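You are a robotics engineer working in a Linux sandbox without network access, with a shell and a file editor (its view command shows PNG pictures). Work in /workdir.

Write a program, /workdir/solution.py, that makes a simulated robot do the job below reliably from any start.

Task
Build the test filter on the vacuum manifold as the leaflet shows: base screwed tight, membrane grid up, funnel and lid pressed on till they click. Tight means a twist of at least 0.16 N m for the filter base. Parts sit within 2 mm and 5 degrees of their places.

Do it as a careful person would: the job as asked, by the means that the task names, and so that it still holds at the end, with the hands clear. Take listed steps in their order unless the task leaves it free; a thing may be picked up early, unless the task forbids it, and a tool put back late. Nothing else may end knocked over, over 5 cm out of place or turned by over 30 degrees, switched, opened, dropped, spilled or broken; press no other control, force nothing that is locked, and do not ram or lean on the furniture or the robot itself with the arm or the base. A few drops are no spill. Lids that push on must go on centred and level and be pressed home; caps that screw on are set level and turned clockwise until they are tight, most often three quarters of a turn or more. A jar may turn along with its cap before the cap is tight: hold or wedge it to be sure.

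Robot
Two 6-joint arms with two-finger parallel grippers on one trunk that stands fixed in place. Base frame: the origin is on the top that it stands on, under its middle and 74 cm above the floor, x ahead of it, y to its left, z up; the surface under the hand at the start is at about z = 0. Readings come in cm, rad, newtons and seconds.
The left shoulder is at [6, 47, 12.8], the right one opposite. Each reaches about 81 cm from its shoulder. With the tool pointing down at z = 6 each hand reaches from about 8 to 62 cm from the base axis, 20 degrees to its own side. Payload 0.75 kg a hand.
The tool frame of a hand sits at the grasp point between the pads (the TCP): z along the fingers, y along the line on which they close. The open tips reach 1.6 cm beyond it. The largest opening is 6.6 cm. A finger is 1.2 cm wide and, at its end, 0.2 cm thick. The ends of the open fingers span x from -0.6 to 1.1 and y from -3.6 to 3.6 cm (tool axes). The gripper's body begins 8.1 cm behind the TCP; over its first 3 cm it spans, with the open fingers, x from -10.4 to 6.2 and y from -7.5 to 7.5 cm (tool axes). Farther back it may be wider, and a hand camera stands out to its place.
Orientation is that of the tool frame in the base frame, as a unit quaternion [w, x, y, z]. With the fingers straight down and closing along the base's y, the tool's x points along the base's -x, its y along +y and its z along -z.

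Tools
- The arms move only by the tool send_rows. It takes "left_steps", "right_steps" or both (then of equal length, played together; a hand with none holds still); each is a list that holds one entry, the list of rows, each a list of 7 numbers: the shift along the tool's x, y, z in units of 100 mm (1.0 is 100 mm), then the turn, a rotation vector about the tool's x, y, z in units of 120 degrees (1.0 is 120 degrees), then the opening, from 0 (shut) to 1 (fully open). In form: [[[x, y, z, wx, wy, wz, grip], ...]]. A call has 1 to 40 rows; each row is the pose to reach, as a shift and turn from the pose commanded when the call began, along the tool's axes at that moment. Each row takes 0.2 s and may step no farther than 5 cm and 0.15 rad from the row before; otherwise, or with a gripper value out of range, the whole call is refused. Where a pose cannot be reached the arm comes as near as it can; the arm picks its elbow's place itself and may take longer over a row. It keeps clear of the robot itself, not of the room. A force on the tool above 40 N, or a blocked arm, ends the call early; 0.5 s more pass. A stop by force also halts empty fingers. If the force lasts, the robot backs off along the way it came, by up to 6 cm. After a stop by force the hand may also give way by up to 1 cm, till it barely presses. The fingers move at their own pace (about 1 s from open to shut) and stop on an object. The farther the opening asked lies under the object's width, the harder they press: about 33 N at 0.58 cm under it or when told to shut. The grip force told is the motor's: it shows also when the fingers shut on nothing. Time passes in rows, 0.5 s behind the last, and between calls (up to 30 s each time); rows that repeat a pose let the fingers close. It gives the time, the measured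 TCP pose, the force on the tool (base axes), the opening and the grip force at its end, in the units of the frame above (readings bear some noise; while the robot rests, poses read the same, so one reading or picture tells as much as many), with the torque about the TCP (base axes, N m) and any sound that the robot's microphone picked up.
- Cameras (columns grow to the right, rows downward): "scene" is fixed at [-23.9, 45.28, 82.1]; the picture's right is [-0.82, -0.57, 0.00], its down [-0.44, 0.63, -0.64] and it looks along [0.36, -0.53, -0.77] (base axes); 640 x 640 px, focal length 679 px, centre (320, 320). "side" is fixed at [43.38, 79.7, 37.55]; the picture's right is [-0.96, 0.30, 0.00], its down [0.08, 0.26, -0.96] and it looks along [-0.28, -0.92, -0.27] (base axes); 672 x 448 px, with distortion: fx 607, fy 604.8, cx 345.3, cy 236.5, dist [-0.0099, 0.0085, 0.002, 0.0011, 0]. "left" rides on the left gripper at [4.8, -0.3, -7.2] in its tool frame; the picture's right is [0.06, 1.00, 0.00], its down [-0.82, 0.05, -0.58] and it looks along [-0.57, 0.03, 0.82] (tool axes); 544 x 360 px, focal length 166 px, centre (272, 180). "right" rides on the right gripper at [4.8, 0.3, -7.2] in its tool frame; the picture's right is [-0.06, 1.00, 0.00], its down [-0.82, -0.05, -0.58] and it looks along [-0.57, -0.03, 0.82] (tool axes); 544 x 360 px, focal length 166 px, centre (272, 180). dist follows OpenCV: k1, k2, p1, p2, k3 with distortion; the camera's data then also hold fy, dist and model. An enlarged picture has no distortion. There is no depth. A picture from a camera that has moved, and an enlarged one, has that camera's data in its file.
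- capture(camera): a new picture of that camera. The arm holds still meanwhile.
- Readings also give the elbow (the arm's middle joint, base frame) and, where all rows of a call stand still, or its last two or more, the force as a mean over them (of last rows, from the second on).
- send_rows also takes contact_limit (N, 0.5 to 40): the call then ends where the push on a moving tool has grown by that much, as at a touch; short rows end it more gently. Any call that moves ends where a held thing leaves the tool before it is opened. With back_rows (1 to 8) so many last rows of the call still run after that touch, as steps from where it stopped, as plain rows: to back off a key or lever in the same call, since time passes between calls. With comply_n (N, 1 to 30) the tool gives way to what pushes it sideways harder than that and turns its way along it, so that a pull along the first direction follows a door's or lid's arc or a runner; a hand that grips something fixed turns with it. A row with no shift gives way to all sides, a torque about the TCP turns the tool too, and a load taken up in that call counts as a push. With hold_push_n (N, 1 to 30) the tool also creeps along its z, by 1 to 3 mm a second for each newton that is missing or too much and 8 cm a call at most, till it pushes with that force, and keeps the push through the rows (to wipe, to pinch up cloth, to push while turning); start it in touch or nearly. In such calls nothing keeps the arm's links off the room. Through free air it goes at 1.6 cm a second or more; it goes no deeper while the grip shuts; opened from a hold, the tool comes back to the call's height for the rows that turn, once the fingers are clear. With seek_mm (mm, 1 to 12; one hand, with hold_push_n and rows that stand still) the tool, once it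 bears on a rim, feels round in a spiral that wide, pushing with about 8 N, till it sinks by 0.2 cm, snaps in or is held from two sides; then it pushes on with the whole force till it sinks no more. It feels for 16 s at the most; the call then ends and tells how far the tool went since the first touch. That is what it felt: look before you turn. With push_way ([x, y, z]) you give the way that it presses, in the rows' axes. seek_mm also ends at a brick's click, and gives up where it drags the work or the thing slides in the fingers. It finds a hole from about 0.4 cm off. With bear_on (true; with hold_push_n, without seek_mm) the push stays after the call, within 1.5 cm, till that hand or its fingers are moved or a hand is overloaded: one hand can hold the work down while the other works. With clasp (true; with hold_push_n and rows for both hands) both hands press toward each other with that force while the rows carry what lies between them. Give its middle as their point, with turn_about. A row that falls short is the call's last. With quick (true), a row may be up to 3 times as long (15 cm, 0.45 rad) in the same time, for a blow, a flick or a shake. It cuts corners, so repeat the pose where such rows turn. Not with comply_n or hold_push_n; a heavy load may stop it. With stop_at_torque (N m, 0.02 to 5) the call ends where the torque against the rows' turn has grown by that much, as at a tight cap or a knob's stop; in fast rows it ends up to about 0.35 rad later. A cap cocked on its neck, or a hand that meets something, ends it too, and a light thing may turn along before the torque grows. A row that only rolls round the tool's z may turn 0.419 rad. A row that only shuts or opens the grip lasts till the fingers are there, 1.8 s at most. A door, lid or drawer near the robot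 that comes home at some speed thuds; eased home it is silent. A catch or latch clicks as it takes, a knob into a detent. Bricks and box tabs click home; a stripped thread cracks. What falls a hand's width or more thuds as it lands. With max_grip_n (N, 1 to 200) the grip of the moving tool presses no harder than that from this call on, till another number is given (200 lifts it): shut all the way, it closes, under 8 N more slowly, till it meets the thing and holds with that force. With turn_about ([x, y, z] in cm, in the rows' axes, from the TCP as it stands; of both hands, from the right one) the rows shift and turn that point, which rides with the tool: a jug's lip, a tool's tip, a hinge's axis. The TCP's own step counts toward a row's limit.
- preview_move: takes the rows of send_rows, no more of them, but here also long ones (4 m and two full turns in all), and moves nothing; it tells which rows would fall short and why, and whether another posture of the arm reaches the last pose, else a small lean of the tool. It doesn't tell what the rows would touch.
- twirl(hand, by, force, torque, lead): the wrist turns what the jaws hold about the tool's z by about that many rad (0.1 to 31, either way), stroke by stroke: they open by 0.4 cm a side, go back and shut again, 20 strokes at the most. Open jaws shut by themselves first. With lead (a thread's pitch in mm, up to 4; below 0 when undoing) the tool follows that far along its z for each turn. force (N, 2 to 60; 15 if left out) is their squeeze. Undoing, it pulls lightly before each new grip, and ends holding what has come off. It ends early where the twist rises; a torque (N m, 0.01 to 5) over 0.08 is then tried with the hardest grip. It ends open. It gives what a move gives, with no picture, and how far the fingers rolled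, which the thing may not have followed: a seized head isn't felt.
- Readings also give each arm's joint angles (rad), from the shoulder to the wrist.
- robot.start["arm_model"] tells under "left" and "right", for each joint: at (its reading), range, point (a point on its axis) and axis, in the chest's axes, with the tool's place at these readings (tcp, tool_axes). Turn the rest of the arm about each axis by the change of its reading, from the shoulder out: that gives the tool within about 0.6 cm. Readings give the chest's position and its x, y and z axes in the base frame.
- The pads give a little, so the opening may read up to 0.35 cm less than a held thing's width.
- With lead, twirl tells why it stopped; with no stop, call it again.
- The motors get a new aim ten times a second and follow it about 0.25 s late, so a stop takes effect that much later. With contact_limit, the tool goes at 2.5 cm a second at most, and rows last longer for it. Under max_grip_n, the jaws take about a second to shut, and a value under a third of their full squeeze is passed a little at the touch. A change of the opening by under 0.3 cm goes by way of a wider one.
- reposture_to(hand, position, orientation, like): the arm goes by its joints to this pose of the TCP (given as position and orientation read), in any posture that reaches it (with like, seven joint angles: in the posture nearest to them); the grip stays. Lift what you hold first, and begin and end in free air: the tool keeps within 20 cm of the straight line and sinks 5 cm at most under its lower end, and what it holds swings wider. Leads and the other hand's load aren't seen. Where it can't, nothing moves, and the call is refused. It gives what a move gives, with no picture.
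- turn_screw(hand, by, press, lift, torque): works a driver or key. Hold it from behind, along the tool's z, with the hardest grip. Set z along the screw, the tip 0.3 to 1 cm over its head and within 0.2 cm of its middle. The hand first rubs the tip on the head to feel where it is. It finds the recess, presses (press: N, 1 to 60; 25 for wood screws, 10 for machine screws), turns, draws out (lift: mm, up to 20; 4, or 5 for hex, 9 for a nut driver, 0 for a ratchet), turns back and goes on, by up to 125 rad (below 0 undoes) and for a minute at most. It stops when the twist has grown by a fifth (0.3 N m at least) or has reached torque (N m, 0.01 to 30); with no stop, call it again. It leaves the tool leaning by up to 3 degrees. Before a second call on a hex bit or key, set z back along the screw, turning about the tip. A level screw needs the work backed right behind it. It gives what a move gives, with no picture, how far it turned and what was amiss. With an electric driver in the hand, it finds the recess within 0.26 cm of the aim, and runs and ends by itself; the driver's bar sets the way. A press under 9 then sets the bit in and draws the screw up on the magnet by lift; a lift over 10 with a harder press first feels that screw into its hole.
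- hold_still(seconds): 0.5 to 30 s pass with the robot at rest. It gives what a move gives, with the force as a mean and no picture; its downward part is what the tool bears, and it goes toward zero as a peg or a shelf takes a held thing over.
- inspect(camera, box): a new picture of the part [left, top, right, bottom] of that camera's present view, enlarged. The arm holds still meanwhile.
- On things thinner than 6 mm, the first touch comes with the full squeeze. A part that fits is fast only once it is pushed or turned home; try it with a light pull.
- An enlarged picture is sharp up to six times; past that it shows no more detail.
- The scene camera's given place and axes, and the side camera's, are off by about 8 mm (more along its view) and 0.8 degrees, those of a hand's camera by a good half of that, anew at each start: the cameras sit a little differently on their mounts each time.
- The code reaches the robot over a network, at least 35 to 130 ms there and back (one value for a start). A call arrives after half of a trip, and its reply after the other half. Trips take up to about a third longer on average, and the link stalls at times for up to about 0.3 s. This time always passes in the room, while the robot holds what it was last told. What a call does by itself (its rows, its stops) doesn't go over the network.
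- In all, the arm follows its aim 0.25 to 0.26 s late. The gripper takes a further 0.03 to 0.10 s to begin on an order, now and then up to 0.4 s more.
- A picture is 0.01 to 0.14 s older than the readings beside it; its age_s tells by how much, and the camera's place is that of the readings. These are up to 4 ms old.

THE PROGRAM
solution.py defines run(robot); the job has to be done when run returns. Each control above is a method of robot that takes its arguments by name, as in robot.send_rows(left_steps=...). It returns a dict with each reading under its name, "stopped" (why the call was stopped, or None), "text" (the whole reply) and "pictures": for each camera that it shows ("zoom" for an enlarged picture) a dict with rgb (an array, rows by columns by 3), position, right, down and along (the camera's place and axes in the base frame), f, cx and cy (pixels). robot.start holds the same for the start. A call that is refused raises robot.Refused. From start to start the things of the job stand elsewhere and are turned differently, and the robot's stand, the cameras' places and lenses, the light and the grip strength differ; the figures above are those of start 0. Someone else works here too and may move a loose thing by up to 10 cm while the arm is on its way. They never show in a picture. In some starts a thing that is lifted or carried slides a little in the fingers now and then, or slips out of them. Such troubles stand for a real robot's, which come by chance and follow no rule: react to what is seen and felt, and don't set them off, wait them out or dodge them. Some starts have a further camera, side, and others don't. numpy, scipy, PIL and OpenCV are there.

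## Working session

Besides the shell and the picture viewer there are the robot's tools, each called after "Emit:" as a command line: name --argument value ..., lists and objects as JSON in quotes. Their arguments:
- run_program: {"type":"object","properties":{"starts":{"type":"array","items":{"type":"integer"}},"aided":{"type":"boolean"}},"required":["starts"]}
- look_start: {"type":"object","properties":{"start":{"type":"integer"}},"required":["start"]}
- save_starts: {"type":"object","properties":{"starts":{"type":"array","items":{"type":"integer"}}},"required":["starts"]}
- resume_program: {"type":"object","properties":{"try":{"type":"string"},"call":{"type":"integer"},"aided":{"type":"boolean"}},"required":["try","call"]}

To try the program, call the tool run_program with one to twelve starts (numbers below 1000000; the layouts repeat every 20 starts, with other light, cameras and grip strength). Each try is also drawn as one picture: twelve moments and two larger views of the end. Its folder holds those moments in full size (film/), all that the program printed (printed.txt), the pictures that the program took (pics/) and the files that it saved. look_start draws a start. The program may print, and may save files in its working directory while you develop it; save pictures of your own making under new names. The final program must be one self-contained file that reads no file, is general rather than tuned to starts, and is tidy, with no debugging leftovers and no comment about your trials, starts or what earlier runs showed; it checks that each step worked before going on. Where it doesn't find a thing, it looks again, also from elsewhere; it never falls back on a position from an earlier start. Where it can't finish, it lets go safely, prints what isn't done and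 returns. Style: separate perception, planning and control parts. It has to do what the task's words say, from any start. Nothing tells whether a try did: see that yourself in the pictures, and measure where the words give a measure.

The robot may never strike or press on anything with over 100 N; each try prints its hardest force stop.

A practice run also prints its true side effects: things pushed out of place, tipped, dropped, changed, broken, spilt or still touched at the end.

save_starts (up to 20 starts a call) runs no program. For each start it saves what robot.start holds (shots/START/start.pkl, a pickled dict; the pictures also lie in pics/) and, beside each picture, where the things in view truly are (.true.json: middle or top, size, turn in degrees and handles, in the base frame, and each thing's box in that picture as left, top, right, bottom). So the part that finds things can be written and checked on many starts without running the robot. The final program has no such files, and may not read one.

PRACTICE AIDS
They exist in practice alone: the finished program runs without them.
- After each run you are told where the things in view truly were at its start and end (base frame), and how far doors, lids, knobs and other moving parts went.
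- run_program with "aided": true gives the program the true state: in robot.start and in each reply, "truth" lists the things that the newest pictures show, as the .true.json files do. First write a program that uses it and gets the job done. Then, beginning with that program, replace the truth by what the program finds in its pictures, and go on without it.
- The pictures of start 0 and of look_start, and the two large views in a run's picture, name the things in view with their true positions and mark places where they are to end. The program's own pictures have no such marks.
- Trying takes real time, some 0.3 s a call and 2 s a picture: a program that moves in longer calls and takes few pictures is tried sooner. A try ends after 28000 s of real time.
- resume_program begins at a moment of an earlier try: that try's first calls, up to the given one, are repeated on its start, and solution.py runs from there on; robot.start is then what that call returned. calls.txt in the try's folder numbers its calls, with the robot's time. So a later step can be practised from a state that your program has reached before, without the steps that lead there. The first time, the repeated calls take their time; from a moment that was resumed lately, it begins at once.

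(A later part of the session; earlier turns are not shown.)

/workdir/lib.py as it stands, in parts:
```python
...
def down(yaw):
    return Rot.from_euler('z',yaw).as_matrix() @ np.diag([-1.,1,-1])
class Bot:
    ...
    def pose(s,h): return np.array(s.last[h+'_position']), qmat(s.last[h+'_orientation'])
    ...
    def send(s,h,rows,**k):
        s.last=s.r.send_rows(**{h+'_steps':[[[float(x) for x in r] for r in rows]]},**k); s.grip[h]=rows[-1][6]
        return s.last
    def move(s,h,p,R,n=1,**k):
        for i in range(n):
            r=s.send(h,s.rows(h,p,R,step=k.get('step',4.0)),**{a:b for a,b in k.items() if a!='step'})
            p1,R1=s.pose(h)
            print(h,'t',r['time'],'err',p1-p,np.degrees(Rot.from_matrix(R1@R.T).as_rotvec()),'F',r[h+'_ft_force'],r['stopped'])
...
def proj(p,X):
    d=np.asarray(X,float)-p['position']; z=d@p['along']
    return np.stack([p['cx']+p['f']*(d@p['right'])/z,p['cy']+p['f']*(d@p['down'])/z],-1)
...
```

```bash
cd /workdir; cat > mont.py <<'EOF'
import sys,cv2,numpy as np
# usage: mont.py out cols width files...
out,cols,w=sys.argv[1],int(sys.argv[2]),int(sys.argv[3]); ims=[]
for f in sys.argv[4:]:
    i=cv2.imread(f); i=cv2.resize(i,(w,int(i.shape[0]*w/i.shape[1])),interpolation=cv2.INTER_AREA if w<i.shape[1] else cv2.INTER_CUBIC)
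    cv2.putText(i,f.split('/')[-1][:-4],(3,12),0,0.4,(0,255,255),1); ims.append(i)
h=max(i.shape[0] for i in ims); ims=[np.pad(i,((0,h-i.shape[0]),(0,0),(0,0))) for i in ims]
while len(ims)%cols: ims.append(ims[0]*0)
cv2.imwrite(out,np.vstack([np.hstack(ims[k:k+cols]) for k in range(0,len(ims),cols)]))
EOF
cd runs/003_start0; python3 ../../mont.py ../../tmp/a.png 2 672 side_*.png; python3 ../../mont.py ../../tmp/b.png 3 480 r_*.png; head -8 printed.txt; ls pics | head -20; head -5 calls.txt
```

```text
right t 3.1 err [ 0.07  0.1  -0.33] [-0.69  0.69  0.11] F [5.1, 7.5, 0.8] None
right t 4.0 err [ 0.   -0.09 -0.16] [-0.11 -0.11  0.23] F [7.4, 8.5, 1.8] None
right t 4.8 err [-0.03 -0.08 -0.15] [-0.11 -0.11 -0.34] F [1.6, 2.2, -2.8] None
time: 4.8
left_position: [32.93, 13.18, 24.96]
left_orientation: [-0.004, 0.0, 1.0, 0.005]
left_ft_force: [-3.9, 3.4, -4.1]
left_ft_torque: [-0.16, -0.14, -0.03]
000_left.json
000_left.png
000_right.json
000_right.png
000_scene.json
000_scene.png
000_side.json
000_side.png
001_zoom.json
001_zoom.png
002_zoom.json
002_zoom.png
003_zoom.json
003_zoom.png
004_zoom.json
004_zoom.png
005_zoom.json
005_zoom.png
006_zoom.json
006_zoom.png
1 0.1 s inspect
2 0.3 s inspect
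3 0.4 s inspect
4 0.6 s inspect
5 0.7 s inspect
```

View /workdir/tmp/a.png

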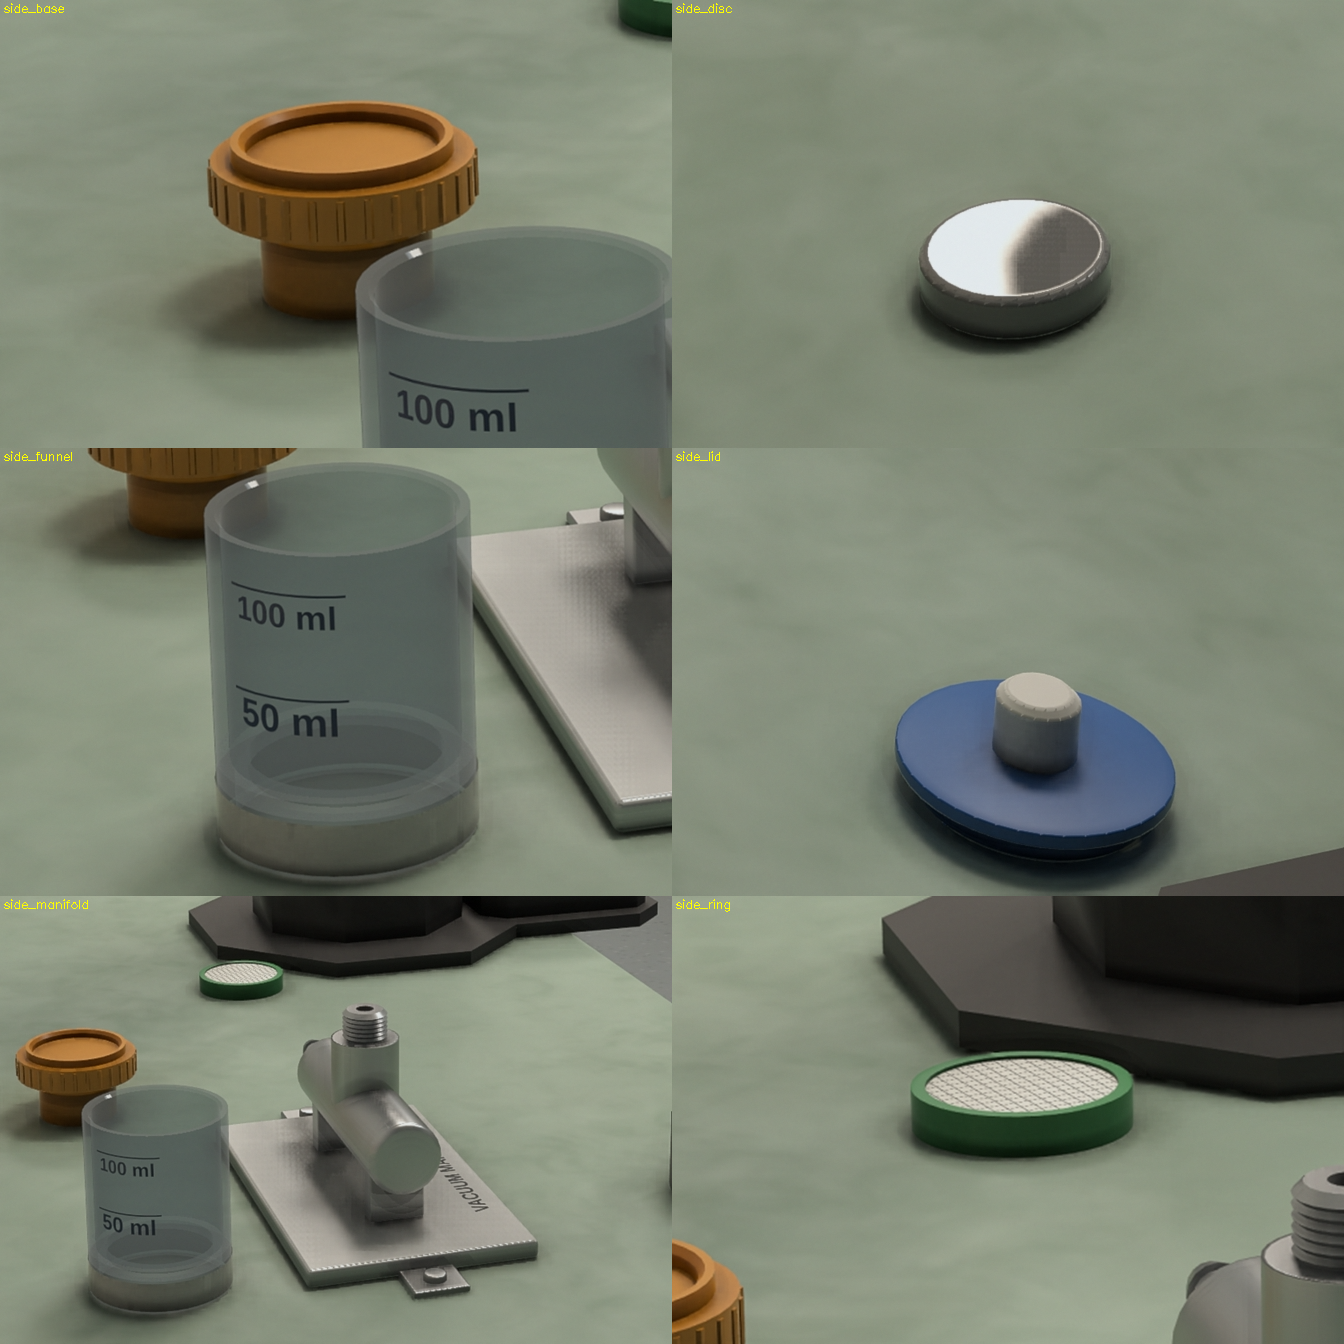

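View /workdir/tmp/b.png

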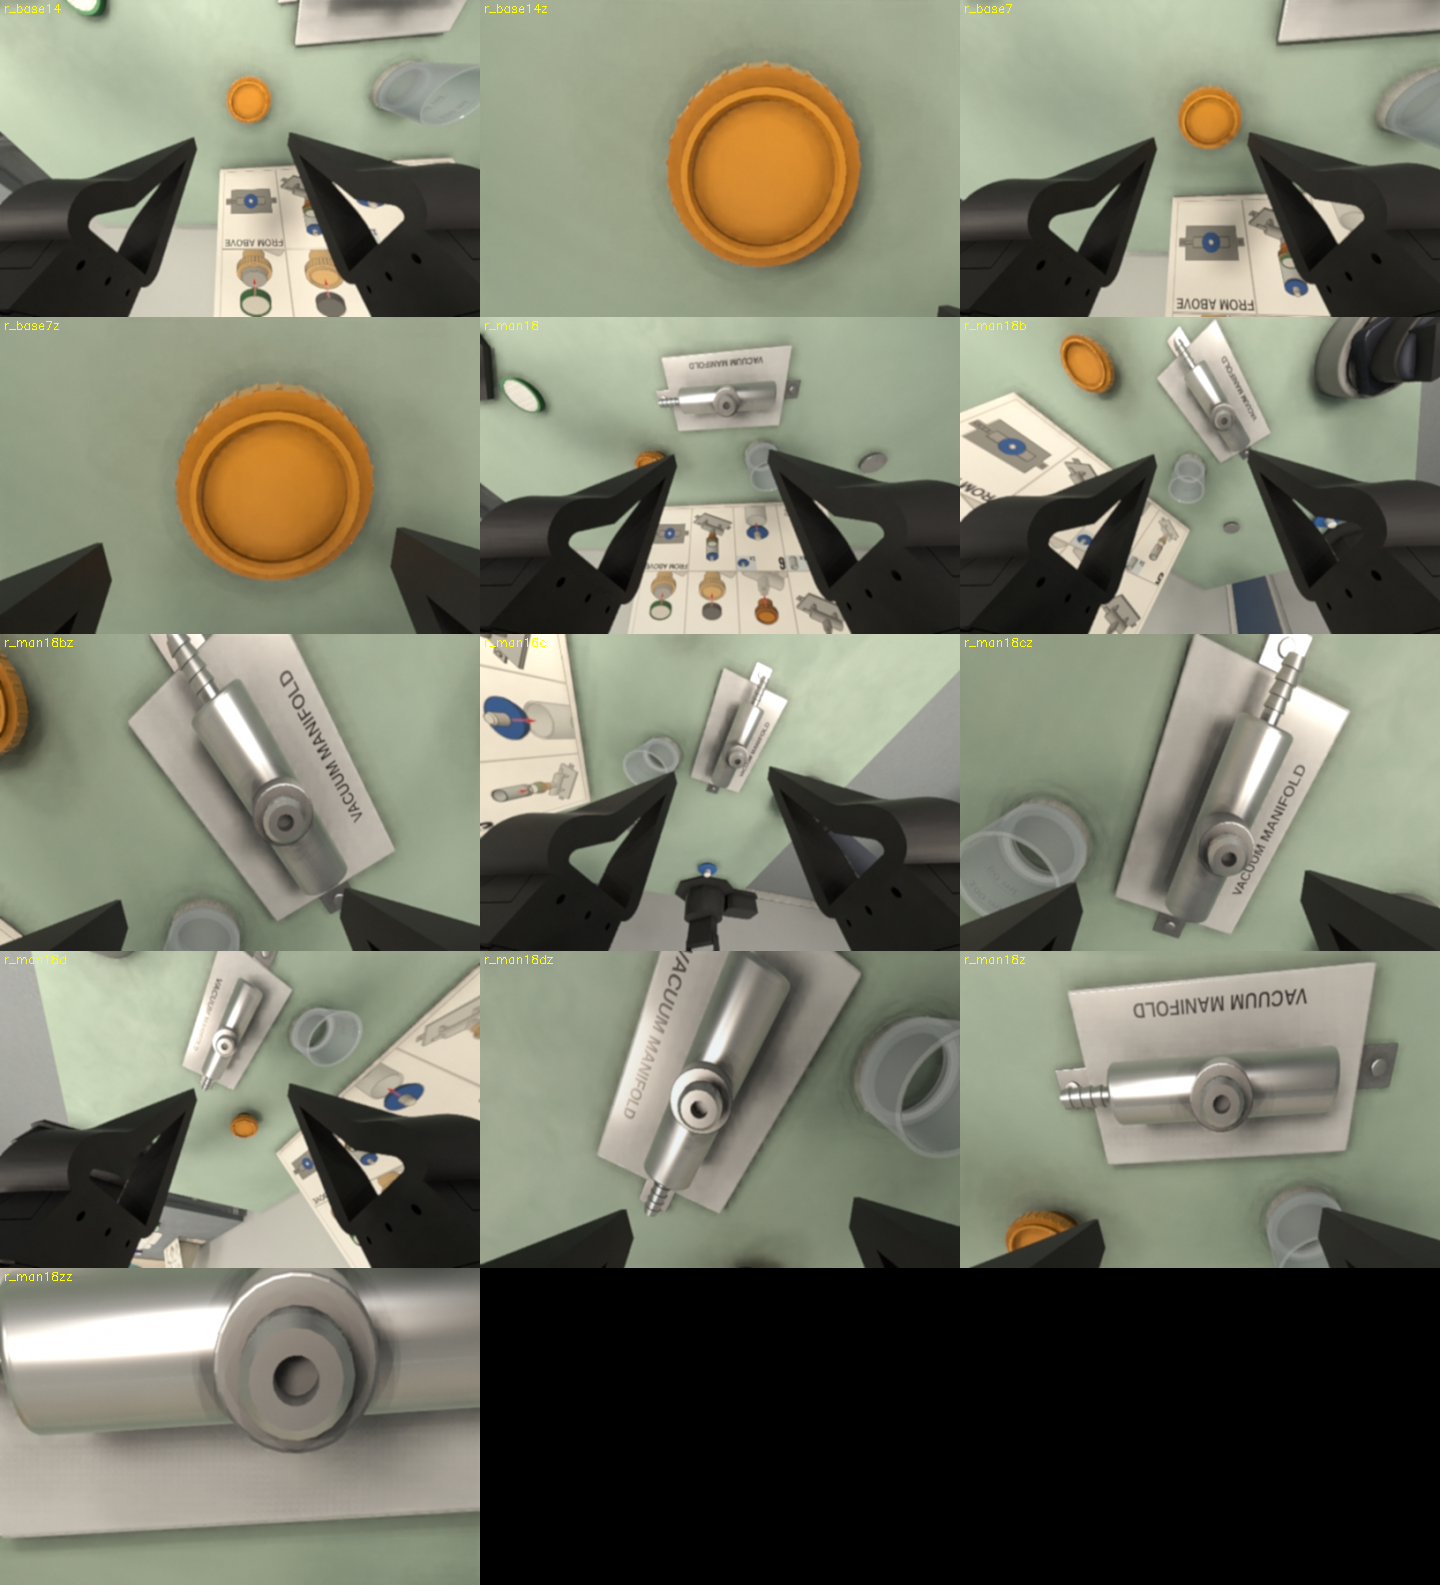

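```bash
cd /workdir; cat >> lib.py <<'EOF'
class Kin:
    def __init__(s,start,h):
        m=start['arm_model'][h]; s.idx=[0,1,3,4,5,6]; c=np.array([0,0,12.8])
        s.at=np.array(m['at'])[s.idx]; s.pt=np.array(m['point'])[s.idx]+c; s.ax=np.array(m['axis'])[s.idx]
        s.ax/=np.linalg.norm(s.ax,axis=1)[:,None]
        s.p0=np.array(m['tcp'])+c; s.R0=Rot.from_matrix(np.array(m['tool_axes']).T).as_matrix(); s.h=h
    def fk(s,q):
        R=np.eye(3); t=np.zeros(3); A=[];P=[]
        for a,p,d in zip(s.ax,s.pt,q-s.at):
            A.append(R@a); P.append(R@p+t); Q=Rot.from_rotvec(a*d).as_matrix()
            t=t+R@(p-Q@p); R=R@Q
        p=R@s.p0+t; A=np.array(A); P=np.array(P)
        return p,R@s.R0,np.vstack([np.cross(A,p-P).T,A.T])
    def ik(s,p,R,q):
        q=np.array(q,float)
        for i in range(20):
            p1,R1,J=s.fk(q); e=np.r_[p-p1,Rot.from_matrix(R@R1.T).as_rotvec()]
            d=np.linalg.solve(J,e); q+=d/max(1,np.abs(d).max()/0.4)
        return q
    def q(s,r): return np.array(r[s.h+'_joint angles'])[s.idx]
EOF
cat > solution.py <<'EOF'
import sys; sys.path.insert(0,'/workdir')
from lib import *
def run(robot):
    b=Bot(robot); h='right'; K=Kin(robot.start,h)
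    b.move('left',[30,35,28],down(0),n=1)
    C=[b.pose(h)[0],b.pose(h)[1]]; log=[]
    def go(p,R,tag,extra=0):
        d=C[1].T@(p-C[0]); w=Rot.from_matrix(C[1].T@R).as_rotvec()
        n=int(max(1,np.ceil(np.linalg.norm(d)/4),np.ceil(np.linalg.norm(w)/0.13)))
        rows=[list(d*k/n/10)+list(w*k/n/(2*np.pi/3))+[1] for k in range(1,n+1)]
        r=b.send(h,rows+[rows[-1]]*extra); C[0]=np.array(p,float); C[1]=R
        rec(tag)
    def rec(tag):
        r=b.last; p1,R1=b.pose(h); q=K.q(r); qc=K.ik(C[0],C[1],q); qm=K.ik(p1,R1,q)
        print(tag,'t%.1f'%r['time'],'cmd',(C[0]-P)*10,'got',(p1-P)*10,'q-qc',np.round((q-qc)*1000),'F',r[h+'_ft_force'])
        log.append((tag,r['time'],C[0],C[1],p1,R1,q,qc,qm,r[h+'_ft_force'],r[h+'_ft_torque']))
    P=np.array([19.,-5,16]); R=down(0)
    go(P,R,'go')
    for t in [0.5,0.5,1,3,5]:
        b.last=robot.hold_still(seconds=t); rec('hold')
    for ax in range(3):
        e=np.eye(3)[ax]
        for k in [1,2,3,4,6,8,10,9,8,7,6,5,4,2,0,-3,-6,-3,0]:
            go(P+e*k*0.1*(2 if ax==2 else 1),R,'xyz'[ax])
    go(P+[0,0,8],R,'up')
    for t in [0.5,1,3]:
        b.last=robot.hold_still(seconds=t); rec('hold')
    go(P,R,'down')
    for t in [0.5,1,3]:
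        b.last=robot.hold_still(seconds=t); rec('hold')
    pickle.dump(log,open('log.pkl','wb'))
EOF
```

```text
(no output)
```

Emit:
run_program --starts '[0]'

```text
start 0: the program ran to its end; ended at 80 s after 72 calls; force stops 0; side effects: none; picture: runs/004_start0/film.png
truly, at the start (base frame, cm): support disc middle [31.2, 22.0, 0.5], turned 89.0 degrees; membrane ring middle [16.1, -36.8, 0.5], turned -167.0 degrees; filter base middle [28.6, -19.3, 1.8], turned 140.0 degrees; filter funnel middle [28.5, 1.0, 3.8], turned 145.0 degrees; vented lid middle [10.1, 32.0, 1.3], turned 159.0 degrees; leaflet middle [51.2, -4.2, 13.3], turned -89.0 degrees
truly, at the end (base frame, cm): support disc middle [31.2, 22.0, 0.5], turned 89.0 degrees; membrane ring middle [16.1, -36.8, 0.5], turned -167.0 degrees; filter base middle [28.6, -19.3, 1.8], turned 140.0 degrees; filter funnel middle [28.5, 1.0, 3.8], turned 145.0 degrees; vented lid middle [10.1, 32.0, 1.3], turned 159.0 degrees; leaflet middle [51.2, -4.2, 13.3], turned -89.0 degrees
 17. -10. -10.   1.] F [-0.6, -3.1, -4.1]
z t52.4 cmd [0. 0. 8.] got [ 0.7 -2.  -0.4] q-qc [  1.   6.  16. -10. -10.   1.] F [-0.8, -3.7, -5.2]
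z t53.3 cmd [ 0.  0. 12.] got [ 0.9 -1.5  3.7] q-qc [  1.   8.  15. -10.  -8.   1.] F [-0.8, -3.8, -5.1]
z t54.1 cmd [ 0.  0. 16.] got [ 0.7 -1.8  6. ] q-qc [  1.   9.  19. -10. -11.   1.] F [-1.0, -2.4, -4.8]
z t55.0 cmd [ 0.  0. 20.] got [ 1.1 -1.2 11.1] q-qc [  2.  10.  15. -10.  -8.   1.] F [0.2, -2.9, -5.7]
z t55.9 cmd [ 0.  0. 18.] got [ 1.  -1.2 11.4] q-qc [  2.  10.   7. -10.  -2.   1.] F [2.1, 6.5, 0.8]
z t56.7 cmd [ 0.  0. 16.] got [ 1.1 -0.7 11.4] q-qc [  2.   9.   3. -10.   1.   1.] F [1.3, 3.2, 1.1]
z t57.6 cmd [ 0.  0. 14.] got [ 1.3 -0.1 10.2] q-qc [  2.   8.   1. -10.   0.   1.] F [3.2, 8.4, 2.8]
z t58.5 cmd [ 0.  0. 12.] got [1.1 0.  8.2] q-qc [  2.   7.   2. -10.  -1.   1.] F [2.9, 8.4, 2.9]
z t59.3 cmd [ 0.  0. 10.] got [ 1.1 -0.1  7.5] q-qc [  2.   6.  -2. -10.   3.   1.] F [2.5, 7.9, 4.4]
z t60.2 cmd [0. 0. 8.] got [1.3 0.7 6.8] q-qc [  2.   5.  -4. -10.   2.   1.] F [2.0, 7.2, 3.5]
z t61.0 cmd [0. 0. 4.] got [1.4 0.2 3.5] q-qc [  2.   4.  -5. -10.   3.   1.] F [1.4, 5.8, 4.2]
z t61.9 cmd [0. 0. 0.] got [ 1.3  0.3 -0.2] q-qc [  2.   2.  -4. -10.   2.   1.] F [1.2, 5.3, 2.9]
z t62.7 cmd [ 0.  0. -6.] got [ 1.3  0.4 -3.9] q-qc [  2.  -1.  -5. -10.   2.   1.] F [0.9, 4.3, 4.0]
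z t63.5 cmd [  0.   0. -12.] got [  0.8  -0.3 -10. ] q-qc [  2.  -4.  -2. -10.   2.   1.] F [1.3, 4.4, 3.2]
z t64.4 cmd [ 0.  0. -6.] got [ 0.7 -2.  -9.7] q-qc [  2.  -1.  14. -10.  -8.   1.] F [-2.1, -7.0, -4.6]
z t65.2 cmd [0. 0. 0.] got [ 0.6 -2.1 -5.2] q-qc [  2.   2.  14. -10.  -7.   1.] F [-1.3, -4.6, -4.1]
up t66.3 cmd [ 0.  0. 80.] got [-1.1 -0.4 73. ] q-qc [  6.  -1.  23. -10. -15.   2.] F [-1.2, -5.6, -4.6]
hold t67.4 cmd [ 0.  0. 80.] got [-1.1 -0.6 74.7] q-qc [  8.  -1.  17. -10. -10.   4.] F [-1.5, -5.2, -5.5]
hold t69.0 cmd [ 0.  0. 80.] got [-1.1 -0.5 75.1] q-qc [  8.  -1.  16. -10. -10.   4.] F [-0.4, -4.0, -4.3]
hold t72.7 cmd [ 0.  0. 80.] got [-1.4 -0.2 75.9] q-qc [  8.  -1.  14. -10.  -8.   4.] F [-0.6, -3.0, -4.5]
down t73.8 cmd [0. 0. 0.] got [0.1 1.1 3.4] q-qc [  6.   2. -14. -10.  12.   4.] F [0.6, 5.1, 3.2]
hold t74.9 cmd [0. 0. 0.] got [0.2 0.7 1.9] q-qc [  4.   2.  -9. -10.   7.   4.] F [-0.1, 4.8, 3.5]
hold t76.5 cmd [0. 0. 0.] got [0.3 0.5 1.6] q-qc [  4.   2.  -7. -10.   5.   4.] F [1.1, 4.7, 1.7]
hold t80.2 cmd [0. 0. 0.] got [0.5 0.4 0.9] q-qc [  4.   2.  -7. -10.   5.   4.] F [1.1, 3.9, 3.0]
```

```bash
cd /workdir; cat runs/004*/printed.txt | tr -s ' '
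```

```text
left t 1.8 err [ 0.26 -0.36 -0.13] [-0.11 0.23 0.11] F [8.1, -4.0, 4.7] None
go t3.5 cmd [0. 0. 0.] got [ 2.7 -1.6 5.7] q-qc [-5. -9. -6. -4. 9. -6.] F [0.4, 1.5, 4.1]
hold t4.6 cmd [0. 0. 0.] got [ 2.2 -1.1 5. ] q-qc [-3. -7. -6. -4. 7. -5.] F [0.8, 0.0, 2.8]
hold t5.8 cmd [0. 0. 0.] got [ 2.1 -1.1 4.7] q-qc [-3. -7. -6. -4. 7. -5.] F [0.1, -1.0, 3.2]
hold t7.4 cmd [0. 0. 0.] got [ 2.1 -1.2 4.1] q-qc [-3. -7. -4. -4. 7. -5.] F [0.7, -0.4, 3.6]
hold t11.0 cmd [0. 0. 0.] got [ 2.1 -1.1 3.3] q-qc [-3. -5. -4. -6. 5. -5.] F [-0.8, -1.4, 2.0]
hold t16.7 cmd [0. 0. 0.] got [ 2. -1.1 2.5] q-qc [-1. -5. -2. -6. 5. -5.] F [0.2, -2.2, 1.4]
x t17.5 cmd [1. 0. 0.] got [ 2. -1.1 2.4] q-qc [ 1. -6. -0. -6. 4. -2.] F [-1.9, -5.2, -0.5]
x t18.4 cmd [2. 0. 0.] got [ 2. -1. 2.4] q-qc [ 3. -6. 2. -6. 4. -0.] F [-2.0, -5.0, 0.7]
x t19.2 cmd [3. 0. 0.] got [ 2.4 -1.1 2.4] q-qc [ 3. -7. 3. -6. 3. 2.] F [-2.8, -7.4, -2.1]
x t20.1 cmd [4. 0. 0.] got [ 3. -1.1 2.1] q-qc [ 5. -8. 3. -6. 1. 4.] F [-0.9, -2.5, 0.9]
x t20.9 cmd [6. 0. 0.] got [ 4.9 -1.4 2.2] q-qc [ 5. -10. 8. -8. -1. 5.] F [-2.4, -6.1, -1.1]
x t21.8 cmd [8. 0. 0.] got [ 7.3 -2. 2.1] q-qc [ 4. -12. 9. -8. -2. 5.] F [-3.7, -9.0, -1.9]
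x t22.7 cmd [10. 0. 0.] got [ 9.5 -2.1 1.2] q-qc [ 2. -10. 10. -8. -3. 5.] F [-2.7, -10.2, -2.8]
x t23.5 cmd [9. 0. 0.] got [ 9.7 -1.8 1.5] q-qc [-0. -9. 8. -8. -3. 3.] F [-3.6, -10.7, -2.9]
x t24.4 cmd [8. 0. 0.] got [ 9.6 -1.5 1.7] q-qc [-0. -8. 6. -8. -2. 1.] F [-0.7, -4.5, 0.0]
x t25.3 cmd [7. 0. 0.] got [ 7.9 -0.8 1.8] q-qc [ 2. -7. 4. -8. -2. 1.] F [-0.9, -3.5, -0.2]
x t26.1 cmd [6. 0. 0.] got [ 7.6 -0.7 1.8] q-qc [-0. -4. 3. -8. -1. 0.] F [-0.8, -3.7, 1.2]
x t27.0 cmd [5. 0. 0.] got [ 6.8 -0.5 1.5] q-qc [-2. -3. 1. -8. -1. -1.] F [-0.1, 1.3, 2.6]
x t27.8 cmd [4. 0. 0.] got [ 5.7 -0.1 1.4] q-qc [ 0. -2. -0. -8. -0. -1.] F [0.4, -1.2, 1.3]
x t28.6 cmd [2. 0. 0.] got [4.2 0.2 1.5] q-qc [-1. 0. -3. -8. 1. -1.] F [2.2, 3.8, 2.8]
x t29.6 cmd [0. 0. 0.] got [ 2.5 -0.5 -0.5] q-qc [-1. 2. 0. -8. -0. -3.] F [2.4, 5.7, 3.3]
x t30.4 cmd [-3. 0. 0.] got [-1. -0.2 -2. ] q-qc [-1. 5. -1. -8. 1. -0.] F [2.0, 6.8, 3.9]
x t31.2 cmd [-6. 0. 0.] got [-4.6 0.4 -2.6] q-qc [ 1. 8. -1. -8. 1. 2.] F [2.0, 6.9, 2.5]
x t32.1 cmd [-3. 0. 0.] got [-4.1 0.3 -2.8] q-qc [ 6. 5. 3. -8. -1. 7.] F [0.9, 3.9, 1.5]
x t32.9 cmd [0. 0. 0.] got [-1.4 -0.8 -3.1] q-qc [ 6. 2. 7. -8. -2. 6.] F [-0.7, -0.6, -1.6]
y t33.8 cmd [0. 1. 0.] got [-1.3 -0.7 -2.9] q-qc [ 5. -1. 12. -8. -4. 6.] F [-2.5, -6.4, -4.3]
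y t34.6 cmd [0. 2. 0.] got [-0.9 0.1 -1.7] q-qc [ 4. -4. 13. -8. -6. 5.] F [-1.5, -8.2, -3.6]
y t35.5 cmd [0. 3. 0.] got [-0.3 1.6 0.4] q-qc [ 4. -8. 11. -8. -7. 4.] F [-3.0, -9.3, -3.3]
y t36.3 cmd [0. 4. 0.] got [-0.1 3.1 1.5] q-qc [ 3. -10. 7. -8. -7. 4.] F [-3.2, -11.1, -4.1]
y t37.2 cmd [0. 6. 0.] got [0.7 5.3 1.9] q-qc [ 2. -10. 7. -8. -7. 2.] F [-2.9, -10.8, -3.6]
y t38.0 cmd [0. 8. 0.] got [0.8 6.4 2.3] q-qc [ 0. -10. 10. -8. -6. 1.] F [-2.5, -10.8, -3.7]
y t38.9 cmd [ 0. 10. 0.] got [1.3 9.2 2.2] q-qc [ 1. -7. 4. -8. -5. -0.] F [-3.3, -11.2, -4.2]
y t39.7 cmd [0. 9. 0.] got [1.3 9.3 2.2] q-qc [ 2. -4. -2. -8. -3. 2.] F [0.6, -2.6, 0.0]
y t40.5 cmd [0. 8. 0.] got [1.2 9.3 2.1] q-qc [ 2. -0. -7. -8. -1. 3.] F [0.5, 1.5, 1.0]
y t41.4 cmd [0. 7. 0.] got [ 0.7 7.8 -0.2] q-qc [ 3. 3. -4. -8. 0. 4.] F [1.8, 5.4, 2.5]
y t42.2 cmd [0. 6. 0.] got [ 0.5 6.8 -1.4] q-qc [ 4. 6. -5. -8. 2. 4.] F [3.1, 7.4, 3.2]
y t43.1 cmd [0. 5. 0.] got [ 0.3 5.9 -3. ] q-qc [ 4. 10. -3. -10. 1. 5.] F [1.9, 7.9, 2.0]
y t43.9 cmd [0. 4. 0.] got [ 0.2 5.3 -4. ] q-qc [ 5. 13. -5. -10. 2. 6.] F [2.8, 9.4, 3.3]
y t44.8 cmd [0. 2. 0.] got [ 0.1 3.6 -6.4] q-qc [ 4. 20. -6. -10. 1. 5.] F [2.3, 10.6, 2.3]
y t45.6 cmd [0. 0. 0.] got [ 0. 2. -8.5] q-qc [ 6. 24. -9. -10. 5. 6.] F [4.0, 12.5, 1.9]
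y t46.5 cmd [ 0. -3. 0.] got [-0.1 -1.2 -9.4] q-qc [ 6. 26. -6. -10. 2. 6.] F [4.3, 12.1, 1.6]
y t47.3 cmd [ 0. -6. 0.] got [ 0. -4.3 -9.6] q-qc [ 6. 25. -6. -10. 4. 6.] F [4.1, 12.3, 1.5]
y t48.2 cmd [ 0. -3. 0.] got [ 0.1 -4.5 -9.5] q-qc [ 3. 15. 10. -10. -3. 3.] F [0.8, 1.2, -3.0]
y t49.0 cmd [0. 0. 0.] got [ 0.9 -2. -6. ] q-qc [ 1. 5. 12. -10. -7. 1.] F [-1.6, -5.0, -5.1]
z t49.9 cmd [0. 0. 2.] got [ 0.9 -2.1 -5.1] q-qc [ 1. 6. 16. -10. -9. 1.] F [-2.0, -4.9, -5.1]
z t50.7 cmd [0. 0. 4.] got [ 0.9 -1.7 -2.7] q-qc [ 1. 7. 14. -10. -10. 1.] F [-1.0, -4.2, -5.2]
z t51.5 cmd [0. 0. 6.] got [ 0.9 -2. -1.9] q-qc [ 1. 6. 17. -10. -10. 1.] F [-0.6, -3.1, -4.1]
z t52.4 cmd [0. 0. 8.] got [ 0.7 -2. -0.4] q-qc [ 1. 6. 16. -10. -10. 1.] F [-0.8, -3.7, -5.2]
z t53.3 cmd [ 0. 0. 12.] got [ 0.9 -1.5 3.7] q-qc [ 1. 8. 15. -10. -8. 1.] F [-0.8, -3.8, -5.1]
z t54.1 cmd [ 0. 0. 16.] got [ 0.7 -1.8 6. ] q-qc [ 1. 9. 19. -10. -11. 1.] F [-1.0, -2.4, -4.8]
z t55.0 cmd [ 0. 0. 20.] got [ 1.1 -1.2 11.1] q-qc [ 2. 10. 15. -10. -8. 1.] F [0.2, -2.9, -5.7]
z t55.9 cmd [ 0. 0. 18.] got [ 1. -1.2 11.4] q-qc [ 2. 10. 7. -10. -2. 1.] F [2.1, 6.5, 0.8]
z t56.7 cmd [ 0. 0. 16.] got [ 1.1 -0.7 11.4] q-qc [ 2. 9. 3. -10. 1. 1.] F [1.3, 3.2, 1.1]
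z t57.6 cmd [ 0. 0. 14.] got [ 1.3 -0.1 10.2] q-qc [ 2. 8. 1. -10. 0. 1.] F [3.2, 8.4, 2.8]
z t58.5 cmd [ 0. 0. 12.] got [1.1 0. 8.2] q-qc [ 2. 7. 2. -10. -1. 1.] F [2.9, 8.4, 2.9]
z t59.3 cmd [ 0. 0. 10.] got [ 1.1 -0.1 7.5] q-qc [ 2. 6. -2. -10. 3. 1.] F [2.5, 7.9, 4.4]
z t60.2 cmd [0. 0. 8.] got [1.3 0.7 6.8] q-qc [ 2. 5. -4. -10. 2. 1.] F [2.0, 7.2, 3.5]
z t61.0 cmd [0. 0. 4.] got [1.4 0.2 3.5] q-qc [ 2. 4. -5. -10. 3. 1.] F [1.4, 5.8, 4.2]
z t61.9 cmd [0. 0. 0.] got [ 1.3 0.3 -0.2] q-qc [ 2. 2. -4. -10. 2. 1.] F [1.2, 5.3, 2.9]
z t62.7 cmd [ 0. 0. -6.] got [ 1.3 0.4 -3.9] q-qc [ 2. -1. -5. -10. 2. 1.] F [0.9, 4.3, 4.0]
z t63.5 cmd [ 0. 0. -12.] got [ 0.8 -0.3 -10. ] q-qc [ 2. -4. -2. -10. 2. 1.] F [1.3, 4.4, 3.2]
z t64.4 cmd [ 0. 0. -6.] got [ 0.7 -2. -9.7] q-qc [ 2. -1. 14. -10. -8. 1.] F [-2.1, -7.0, -4.6]
z t65.2 cmd [0. 0. 0.] got [ 0.6 -2.1 -5.2] q-qc [ 2. 2. 14. -10. -7. 1.] F [-1.3, -4.6, -4.1]
up t66.3 cmd [ 0. 0. 80.] got [-1.1 -0.4 73. ] q-qc [ 6. -1. 23. -10. -15. 2.] F [-1.2, -5.6, -4.6]
hold t67.4 cmd [ 0. 0. 80.] got [-1.1 -0.6 74.7] q-qc [ 8. -1. 17. -10. -10. 4.] F [-1.5, -5.2, -5.5]
hold t69.0 cmd [ 0. 0. 80.] got [-1.1 -0.5 75.1] q-qc [ 8. -1. 16. -10. -10. 4.] F [-0.4, -4.0, -4.3]
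hold t72.7 cmd [ 0. 0. 80.] got [-1.4 -0.2 75.9] q-qc [ 8. -1. 14. -10. -8. 4.] F [-0.6, -3.0, -4.5]
down t73.8 cmd [0. 0. 0.] got [0.1 1.1 3.4] q-qc [ 6. 2. -14. -10. 12. 4.] F [0.6, 5.1, 3.2]
hold t74.9 cmd [0. 0. 0.] got [0.2 0.7 1.9] q-qc [ 4. 2. -9. -10. 7. 4.] F [-0.1, 4.8, 3.5]
hold t76.5 cmd [0. 0. 0.] got [0.3 0.5 1.6] q-qc [ 4. 2. -7. -10. 5. 4.] F [1.1, 4.7, 1.7]
hold t80.2 cmd [0. 0. 0.] got [0.5 0.4 0.9] q-qc [ 4. 2. -7. -10. 5. 4.] F [1.1, 3.9, 3.0]
```

```bash
cd /workdir
cat > hough.py <<'EOF'
from lib import *
import sys
def grads(p):
    im=cv2.GaussianBlur(np.sqrt(p['rgb'].astype(np.float32)/255),(0,0),0.8)
    return cv2.Sobel(im,-1,1,0)/8, cv2.Sobel(im,-1,0,1)/8
def resp(p,G,c,r,z,arc,cap=0.02):
    # r,z arrays
    a0=np.arctan2(*(p['position']-c)[[1,0]])
    a=a0+{'near':np.linspace(-1.5,1.5,60),'far':np.pi+np.linspace(-1.5,1.5,60),'full':np.linspace(0,6.28,120)}[arc]
    r=np.asarray(r,float)[...,None]; z=np.asarray(z,float)[...,None]
    def P(a): return proj(p,np.stack([c[0]+r*np.cos(a),c[1]+r*np.sin(a),c[2]+z+0*a],-1))
    u=P(a); t=P(a+0.01)-u; t/=np.linalg.norm(t,axis=-1,keepdims=True); sh=u.shape[:-1]
    u=u.reshape(-1,sh[-1],2).astype(np.float32); t=t.reshape(u.shape)
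    gx,gy=[cv2.remap(g,u[...,0],u[...,1],cv2.INTER_LINEAR) for g in G]
    n=np.linalg.norm(gx*t[...,1:]-gy*t[...,:1],axis=-1); tt=np.linalg.norm(gx*t[...,:1]+gy*t[...,1:],axis=-1)
    return np.tanh(np.maximum(n-tt,0)/cap).mean(-1).reshape(sh[:-1])
if __name__=='__main__':
  spec={'base':('filter base',[(2.4,3.6,'full'),(2.13,3.6,'full')],4.2),'disc':('support disc',[(1.95,1.0,'full'),(2.1,0.1,'near')],1.6),
      'ring':('membrane ring',[(2.45,1.0,'full'),(2.45,0,'near')],1.6),'lid':('vented lid',[(2.95,0.85,'full')],3.0),'funnel':('filter funnel',[(2.8,7.5,'full'),(2.9,0,'near')],8)}
  from scipy.optimize import minimize
  for n,(name,cs,H) in spec.items():
    for cam in ['side','scene']:
        d=pickle.load(open(f'runs/003_start0/{cam}_{n}.pkl','rb')); p=d['pic']; G=grads(p)
        c0=np.array([t['centre'] for t in d['truth'] if t['name']==name][0]); c0[2]=0
        f=lambda x: -sum(resp(p,G,c0+x[0]*p['right']+x[1]*p['down'],r,z,a) for r,z,a in cs)
        g=np.arange(-2.4,2.4,0.08); S=np.array([[f((x,y)) for x in g] for y in g]); j,i=np.unravel_index(S.argmin(),S.shape)
        x=minimize(f,[g[i],g[j]],method='Nelder-Mead',options={'initial_simplex':[[g[i],g[j]],[g[i]+.05,g[j]],[g[i],g[j]+.05]]}).x
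        c=c0+x[0]*p['right']+x[1]*p['down']; print(n,cam,x,f(x))
        R,Z=np.meshgrid(np.arange(0.5,3.2,0.02),np.arange(-0.4,H,0.02))
        from scipy.ndimage import maximum_filter
        for arc in ['near','far']:
            S=np.concatenate([resp(p,G,c,R[k:k+100],Z[k:k+100],arc) for k in range(0,len(R),100)]); m=(S==maximum_filter(S,9))&(S>0.45)
            o=np.argsort(-S[m])[:9]
            print('   ',arc,' '.join('(%.2f,%.2f:%.2f)'%(a,b,s) for a,b,s in zip(R[m][o],Z[m][o],S[m][o])))
EOF
python3 hough.py
```

```text
base side [0.07 0.18] -1.5291905511348192
    near (2.52,3.66:0.99) (2.34,4.02:0.97) (2.42,3.50:0.94) (2.84,3.64:0.87) (2.54,4.14:0.84) (3.02,3.74:0.83) (1.96,3.32:0.82) (2.84,2.54:0.82) (2.10,3.92:0.82)
    far (2.34,4.14:0.98) (2.06,3.98:0.94) (1.98,3.78:0.94) (1.70,4.14:0.86) (1.18,4.08:0.83) (1.00,4.14:0.82) (0.78,4.20:0.80) (2.42,3.54:0.75) (2.52,3.50:0.74)
base scene [0.37 1.57] -1.4234573787146876
    near (2.44,4.06:0.99) (2.88,3.68:0.94) (2.88,2.56:0.89) (2.44,3.66:0.88) (2.14,3.94:0.82) (1.90,0.48:0.79) (2.14,3.34:0.72) (2.10,3.70:0.69) (2.40,3.14:0.68)
    far (2.10,3.90:1.00) (2.90,3.60:0.98) (2.14,3.60:0.93) (2.42,4.04:0.92) (1.94,4.08:0.91) (2.24,4.04:0.83) (1.72,4.04:0.69) (2.62,3.14:0.65) (2.98,2.78:0.62)
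disc side [0.11 0.14] -1.6085675759839768
    near (1.96,1.02:1.00) (2.16,-0.04:0.88) (2.08,0.88:0.86) (1.78,0.68:0.84) (1.56,0.54:0.74) (2.36,-0.08:0.73) (1.22,0.32:0.70) (0.56,0.06:0.66) (0.82,0.18:0.65)
    far (1.96,1.02:1.00) (2.10,0.90:0.90)
disc scene [0.54 1.18] -1.4020902715571704
    near (2.10,0.06:0.77) (2.02,0.82:0.74) (1.96,0.70:0.72) (2.40,0.52:0.68) (2.30,0.34:0.66) (1.94,1.00:0.60) (1.54,0.08:0.51) (1.42,-0.12:0.49) (2.28,1.52:0.49)
    far (1.94,1.02:0.75) (2.12,0.76:0.65) (2.42,0.34:0.56) (2.22,0.54:0.55)
ring side [ 0.28 -0.45] -1.9443925516434786
    near (2.12,0.96:1.00) (2.44,0.00:0.99) (2.42,0.94:0.99) (1.10,0.52:0.92) (1.84,0.76:0.90) (0.64,0.44:0.89) (1.58,0.66:0.89) (1.48,0.64:0.87) (1.38,0.60:0.86)
    far (2.14,0.90:1.00) (2.00,1.08:0.99) (1.82,1.14:0.96) (0.50,1.46:0.94) (2.46,1.00:0.94) (1.56,1.22:0.93) (0.84,1.42:0.93) (1.30,1.28:0.92) (0.94,1.38:0.91)
ring scene [0.36 1.11] -1.8215674161707074
    near (2.16,1.00:0.99) (2.44,0.96:0.98) (2.48,0.06:0.92) (1.56,0.42:0.65) (0.72,-0.36:0.64) (1.04,-0.36:0.61) (1.08,-0.02:0.61) (1.86,0.40:0.60) (1.46,0.04:0.59)
    far (2.14,0.86:0.99) (2.06,1.06:0.99) (2.44,0.98:0.95) (1.88,1.22:0.89) (1.46,1.58:0.72) (1.66,1.42:0.68) (2.48,0.56:0.62) (1.82,1.56:0.61) (0.54,0.14:0.59)
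lid side [ 0.55 -0.04] -0.8297257240557739
    near (2.96,0.78:1.00) (0.92,2.30:0.95) (2.92,0.42:0.94) (0.66,2.44:0.90) (2.64,0.00:0.84) (0.72,0.40:0.84) (0.50,0.30:0.83) (0.78,0.72:0.83) (0.92,0.98:0.82)
    far (0.86,2.36:0.99) (3.00,0.88:0.82) (0.92,1.52:0.50) (0.94,1.22:0.46)
lid scene [0.4  0.99] -0.9082526571350263
    near (0.90,2.44:0.99) (2.90,0.98:0.98) (2.94,1.12:0.97) (2.94,0.72:0.97) (0.90,1.20:0.95) (0.58,0.36:0.66) (2.88,0.02:0.66) (1.08,1.66:0.63) (0.62,1.70:0.61)
    far (0.90,2.38:1.00) (2.94,0.94:0.99) (0.70,2.88:0.73) (1.24,1.56:0.55)
funnel side [ 0.19 -0.18] -1.2177565316667764
    near (3.00,0.04:0.78) (2.86,-0.04:0.77) (2.68,7.42:0.73) (2.48,-0.24:0.67) (2.68,-0.40:0.65) (2.86,-0.32:0.65) (3.08,7.58:0.59) (3.16,-0.20:0.54) (2.94,1.32:0.53)
    far (2.82,7.60:0.78) (3.02,7.50:0.73) (2.52,7.72:0.65) (2.68,7.42:0.56) (1.90,7.94:0.53) (2.44,7.52:0.49) (0.50,6.22:0.45)
funnel scene [0.24 0.34] -0.7092873376821719
    near (2.92,0.04:0.71) (2.18,0.42:0.63) (2.94,0.48:0.54) (3.00,6.32:0.53) (2.84,6.14:0.51) (2.58,0.42:0.48)
    far (2.66,5.98:0.66) (2.54,6.14:0.60) (2.20,-0.04:0.49) (2.18,0.42:0.45)
```

```bash
cd /workdir; cat >> lib.py <<'EOF'
import json,glob
def load_start(i):
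    s=pickle.load(open(f'/workdir/shots/{i}/start.pkl','rb')); T={}
    for f in glob.glob(f'/workdir/shots/{i}/pics/*.true.json'):
        for t in json.load(open(f))['things']: T[t['name'].split()[-1]]=t
    return s,T
EOF
python3 - <<'EOF'
from lib import *
for i in range(20):
    s,T=load_start(i); p=s['pictures']['scene']
    im=cv2.GaussianBlur(p['rgb'].astype(np.float32),(0,0),0.7)+4
    L=np.log(im); F=np.dstack([L[...,0]-L[...,1],L[...,2]-L[...,1],L[...,1]])
    X,Y=np.meshgrid(np.arange(3,34,1.),np.arange(-35,35,1.)); u=proj(p,np.dstack([X,Y,0*X])).astype(np.float32)
    f=cv2.remap(F,u[...,0],u[...,1],cv2.INTER_LINEAR,borderValue=0).reshape(-1,3)
    g=f[(f[:,0]+f[:,1]<-0.15)&(f[:,2]>3.8)]; t=np.median(g,0)
    out=f'{i:2d} table {t} sd {g.std(0)} '
    for n,z in [('base',3.3),('lid',None),('disc',1),('funnel',4)]:
        c=np.array(T[n]['centre']); 
        b=[x['box'] for x in json.load(open(f'shots/{i}/pics/000_scene.true.json'))['things'] if x['name'].endswith(n)]
        if not b: continue
        b=b[0]; w,h=b[2]-b[0],b[3]-b[1]
        v=np.median(F[int(b[1]+h*.25):int(b[3]-h*.25),int(b[0]+w*.2):int(b[2]-w*.2)].reshape(-1,3),0)-t
        out+=f'{n} {v} '
    print(out)
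EOF
```

```text
 0 table [-0.04 -0.18  5.03] sd [0.07 0.1  0.14] base [ 0.5  -0.81 -0.2 ] lid [-0.26  0.52 -0.52] disc [ 0.11  0.09 -0.3 ] funnel [ 0.01  0.09 -0.32] 
 1 table [-0.11 -0.13  4.85] sd [0.04 0.05 0.1 ] base [ 0.55 -0.97 -0.15] lid [-0.42  0.59 -0.59] disc [ 0.12  0.1  -0.38] funnel [ 0.06  0.1  -0.09] 
 2 table [-0.06 -0.14  5.16] sd [0.07 0.11 0.17] base [ 0.52 -0.81 -0.34] lid [-0.19  0.49 -0.44] disc [ 0.11  0.1  -0.26] funnel [ 0.04  0.09 -0.36] 
 3 table [-0.04 -0.13  5.19] sd [0.06 0.1  0.14] base [ 0.49 -0.82 -0.23] lid [-0.17  0.47 -0.48] disc [ 0.11  0.08 -0.29] funnel [ 0.03  0.08 -0.41] 
 4 table [-0.07 -0.12  5.11] sd [0.07 0.12 0.1 ] base [ 0.49 -0.9  -0.14] lid [-0.31  0.53 -0.51] disc [ 0.1  0.1 -0.4] funnel [ 0.03  0.09 -0.17] 
 5 table [-0.06 -0.12  5.24] sd [0.07 0.12 0.13] base [ 0.47 -0.81 -0.15] lid [-0.3   0.53 -0.5 ] disc [ 0.1   0.09 -0.36] funnel [ 0.01  0.17 -1.15] 
 6 table [-0.09 -0.1   5.04] sd [0.07 0.11 0.13] base [ 0.5  -0.84 -0.14] lid [-0.36  0.55 -0.51] disc [ 0.1   0.09 -0.17] funnel [ 0.03  0.08 -0.28] 
 7 table [-0.09 -0.14  5.14] sd [0.08 0.13 0.21] base [ 0.51 -0.93 -0.18] lid [-0.36  0.56 -0.47] disc [ 0.11  0.09 -0.39] funnel [ 0.08  0.08 -0.86] 
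 8 table [-0.1  -0.16  5.09] sd [0.08 0.12 0.12] base [ 0.5  -0.82 -0.21] lid [-0.41  0.57 -0.5 ] disc [ 0.11  0.09 -0.28] funnel [ 0.04  0.1  -0.1 ] 
 9 table [-0.07 -0.1   4.96] sd [0.06 0.1  0.08] base [ 0.52 -0.88 -0.13] lid [-0.31  0.56 -0.5 ] disc [ 0.11  0.1  -0.24] funnel [ 0.05  0.1  -0.15] 
10 table [-0.06 -0.18  4.79] sd [0.07 0.11 0.12] base [ 0.54 -0.9  -0.12] lid [-0.31  0.54 -0.56] disc [ 0.12  0.1  -0.35] funnel [ 0.05  0.1  -0.17] 
11 table [-0.07 -0.2   4.89] sd [0.05 0.07 0.16] base [ 0.52 -0.83 -0.28] lid [-0.31  0.55 -0.56] disc [ 0.11  0.1  -0.26] funnel [ 0.03  0.09 -0.39] 
12 table [-0.04 -0.17  4.99] sd [0.08 0.11 0.18] base [ 0.5  -0.77 -0.33] lid [-0.31  0.55 -0.56] disc [ 0.11  0.09 -0.21] funnel [ 0.03  0.11 -0.3 ] 
13 table [-0.08 -0.15  5.14] sd [0.07 0.12 0.13] base [ 0.5  -0.93 -0.13] lid [-0.36  0.56 -0.56] disc [ 0.11  0.09 -0.29] funnel [ 0.03  0.1  -0.17] 
14 table [-0.09 -0.1   4.95] sd [0.08 0.11 0.15] base [ 0.49 -0.8  -0.21] lid [-0.34  0.56 -0.55] disc [ 0.11  0.09 -0.21] funnel [ 0.02  0.09 -0.34] 
15 table [-0.1  -0.1   4.88] sd [0.08 0.11 0.15] base [ 0.52 -0.8  -0.17] lid [-0.28  0.55 -0.52] disc [ 0.12  0.1  -0.31] funnel [ 0.04  0.09 -0.31] 
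16 table [-0.05 -0.12  5.17] sd [0.04 0.06 0.16] base [ 0.47 -0.72 -0.43] lid [-0.28  0.52 -0.49] disc [ 0.12  0.07 -0.22] funnel [-0.    0.08 -0.33] 
17 table [-0.1  -0.09  5.13] sd [0.07 0.11 0.15] base [ 0.52 -0.92 -0.31] lid [-0.35  0.54 -0.45] disc [ 0.1   0.09 -0.41] funnel [ 0.02  0.09 -0.27] 
18 table [-0.1  -0.18  4.92] sd [0.08 0.14 0.13] base [ 0.52 -1.01 -0.09] lid [-0.38  0.57 -0.56] disc [ 0.11  0.09 -0.26] funnel [ 0.03  0.11 -0.09] 
19 table [-0.14 -0.1   4.82] sd [0.08 0.12 0.17] base [ 0.55 -0.9  -0.3 ] lid [-0.4   0.59 -0.52] disc [ 0.12  0.1  -0.34] funnel [ 0.06  0.09 -0.28] 
```

```bash
cd /workdir; python3 - <<'EOF'
from lib import *
def vis(p,sig=0.8):
    im=cv2.GaussianBlur(p['rgb'].astype(np.float32),(0,0),sig)+4
    L=np.log(im); a=L[...,0]-L[...,1]; b=L[...,2]-L[...,1]
    m=(a+b<-0.15)&(L[...,1]>3.8)&(abs(a-b)<0.3); a0,b0=np.median(a[m]),np.median(b[m])
    return np.dstack([np.clip(60+(b-b0)*1200,0,255),np.clip(60+(a+b-a0-b0)*700,0,255),np.clip(60+(a-a0)*1200,0,255)]).astype(np.uint8)
o=[vis(load_start(i)[0]['pictures']['scene']) for i in (0,19)]
h=[vis(pickle.load(open(f'runs/003_start0/{n}.pkl','rb'))['pic']) for n in ('r_man18','r_man18dz')]
h=[cv2.resize(x,(640,424)) for x in h]
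cv2.imwrite('tmp/a.png',np.vstack([np.hstack(o),np.hstack(h)]))
EOF
```

```text
(no output)
```

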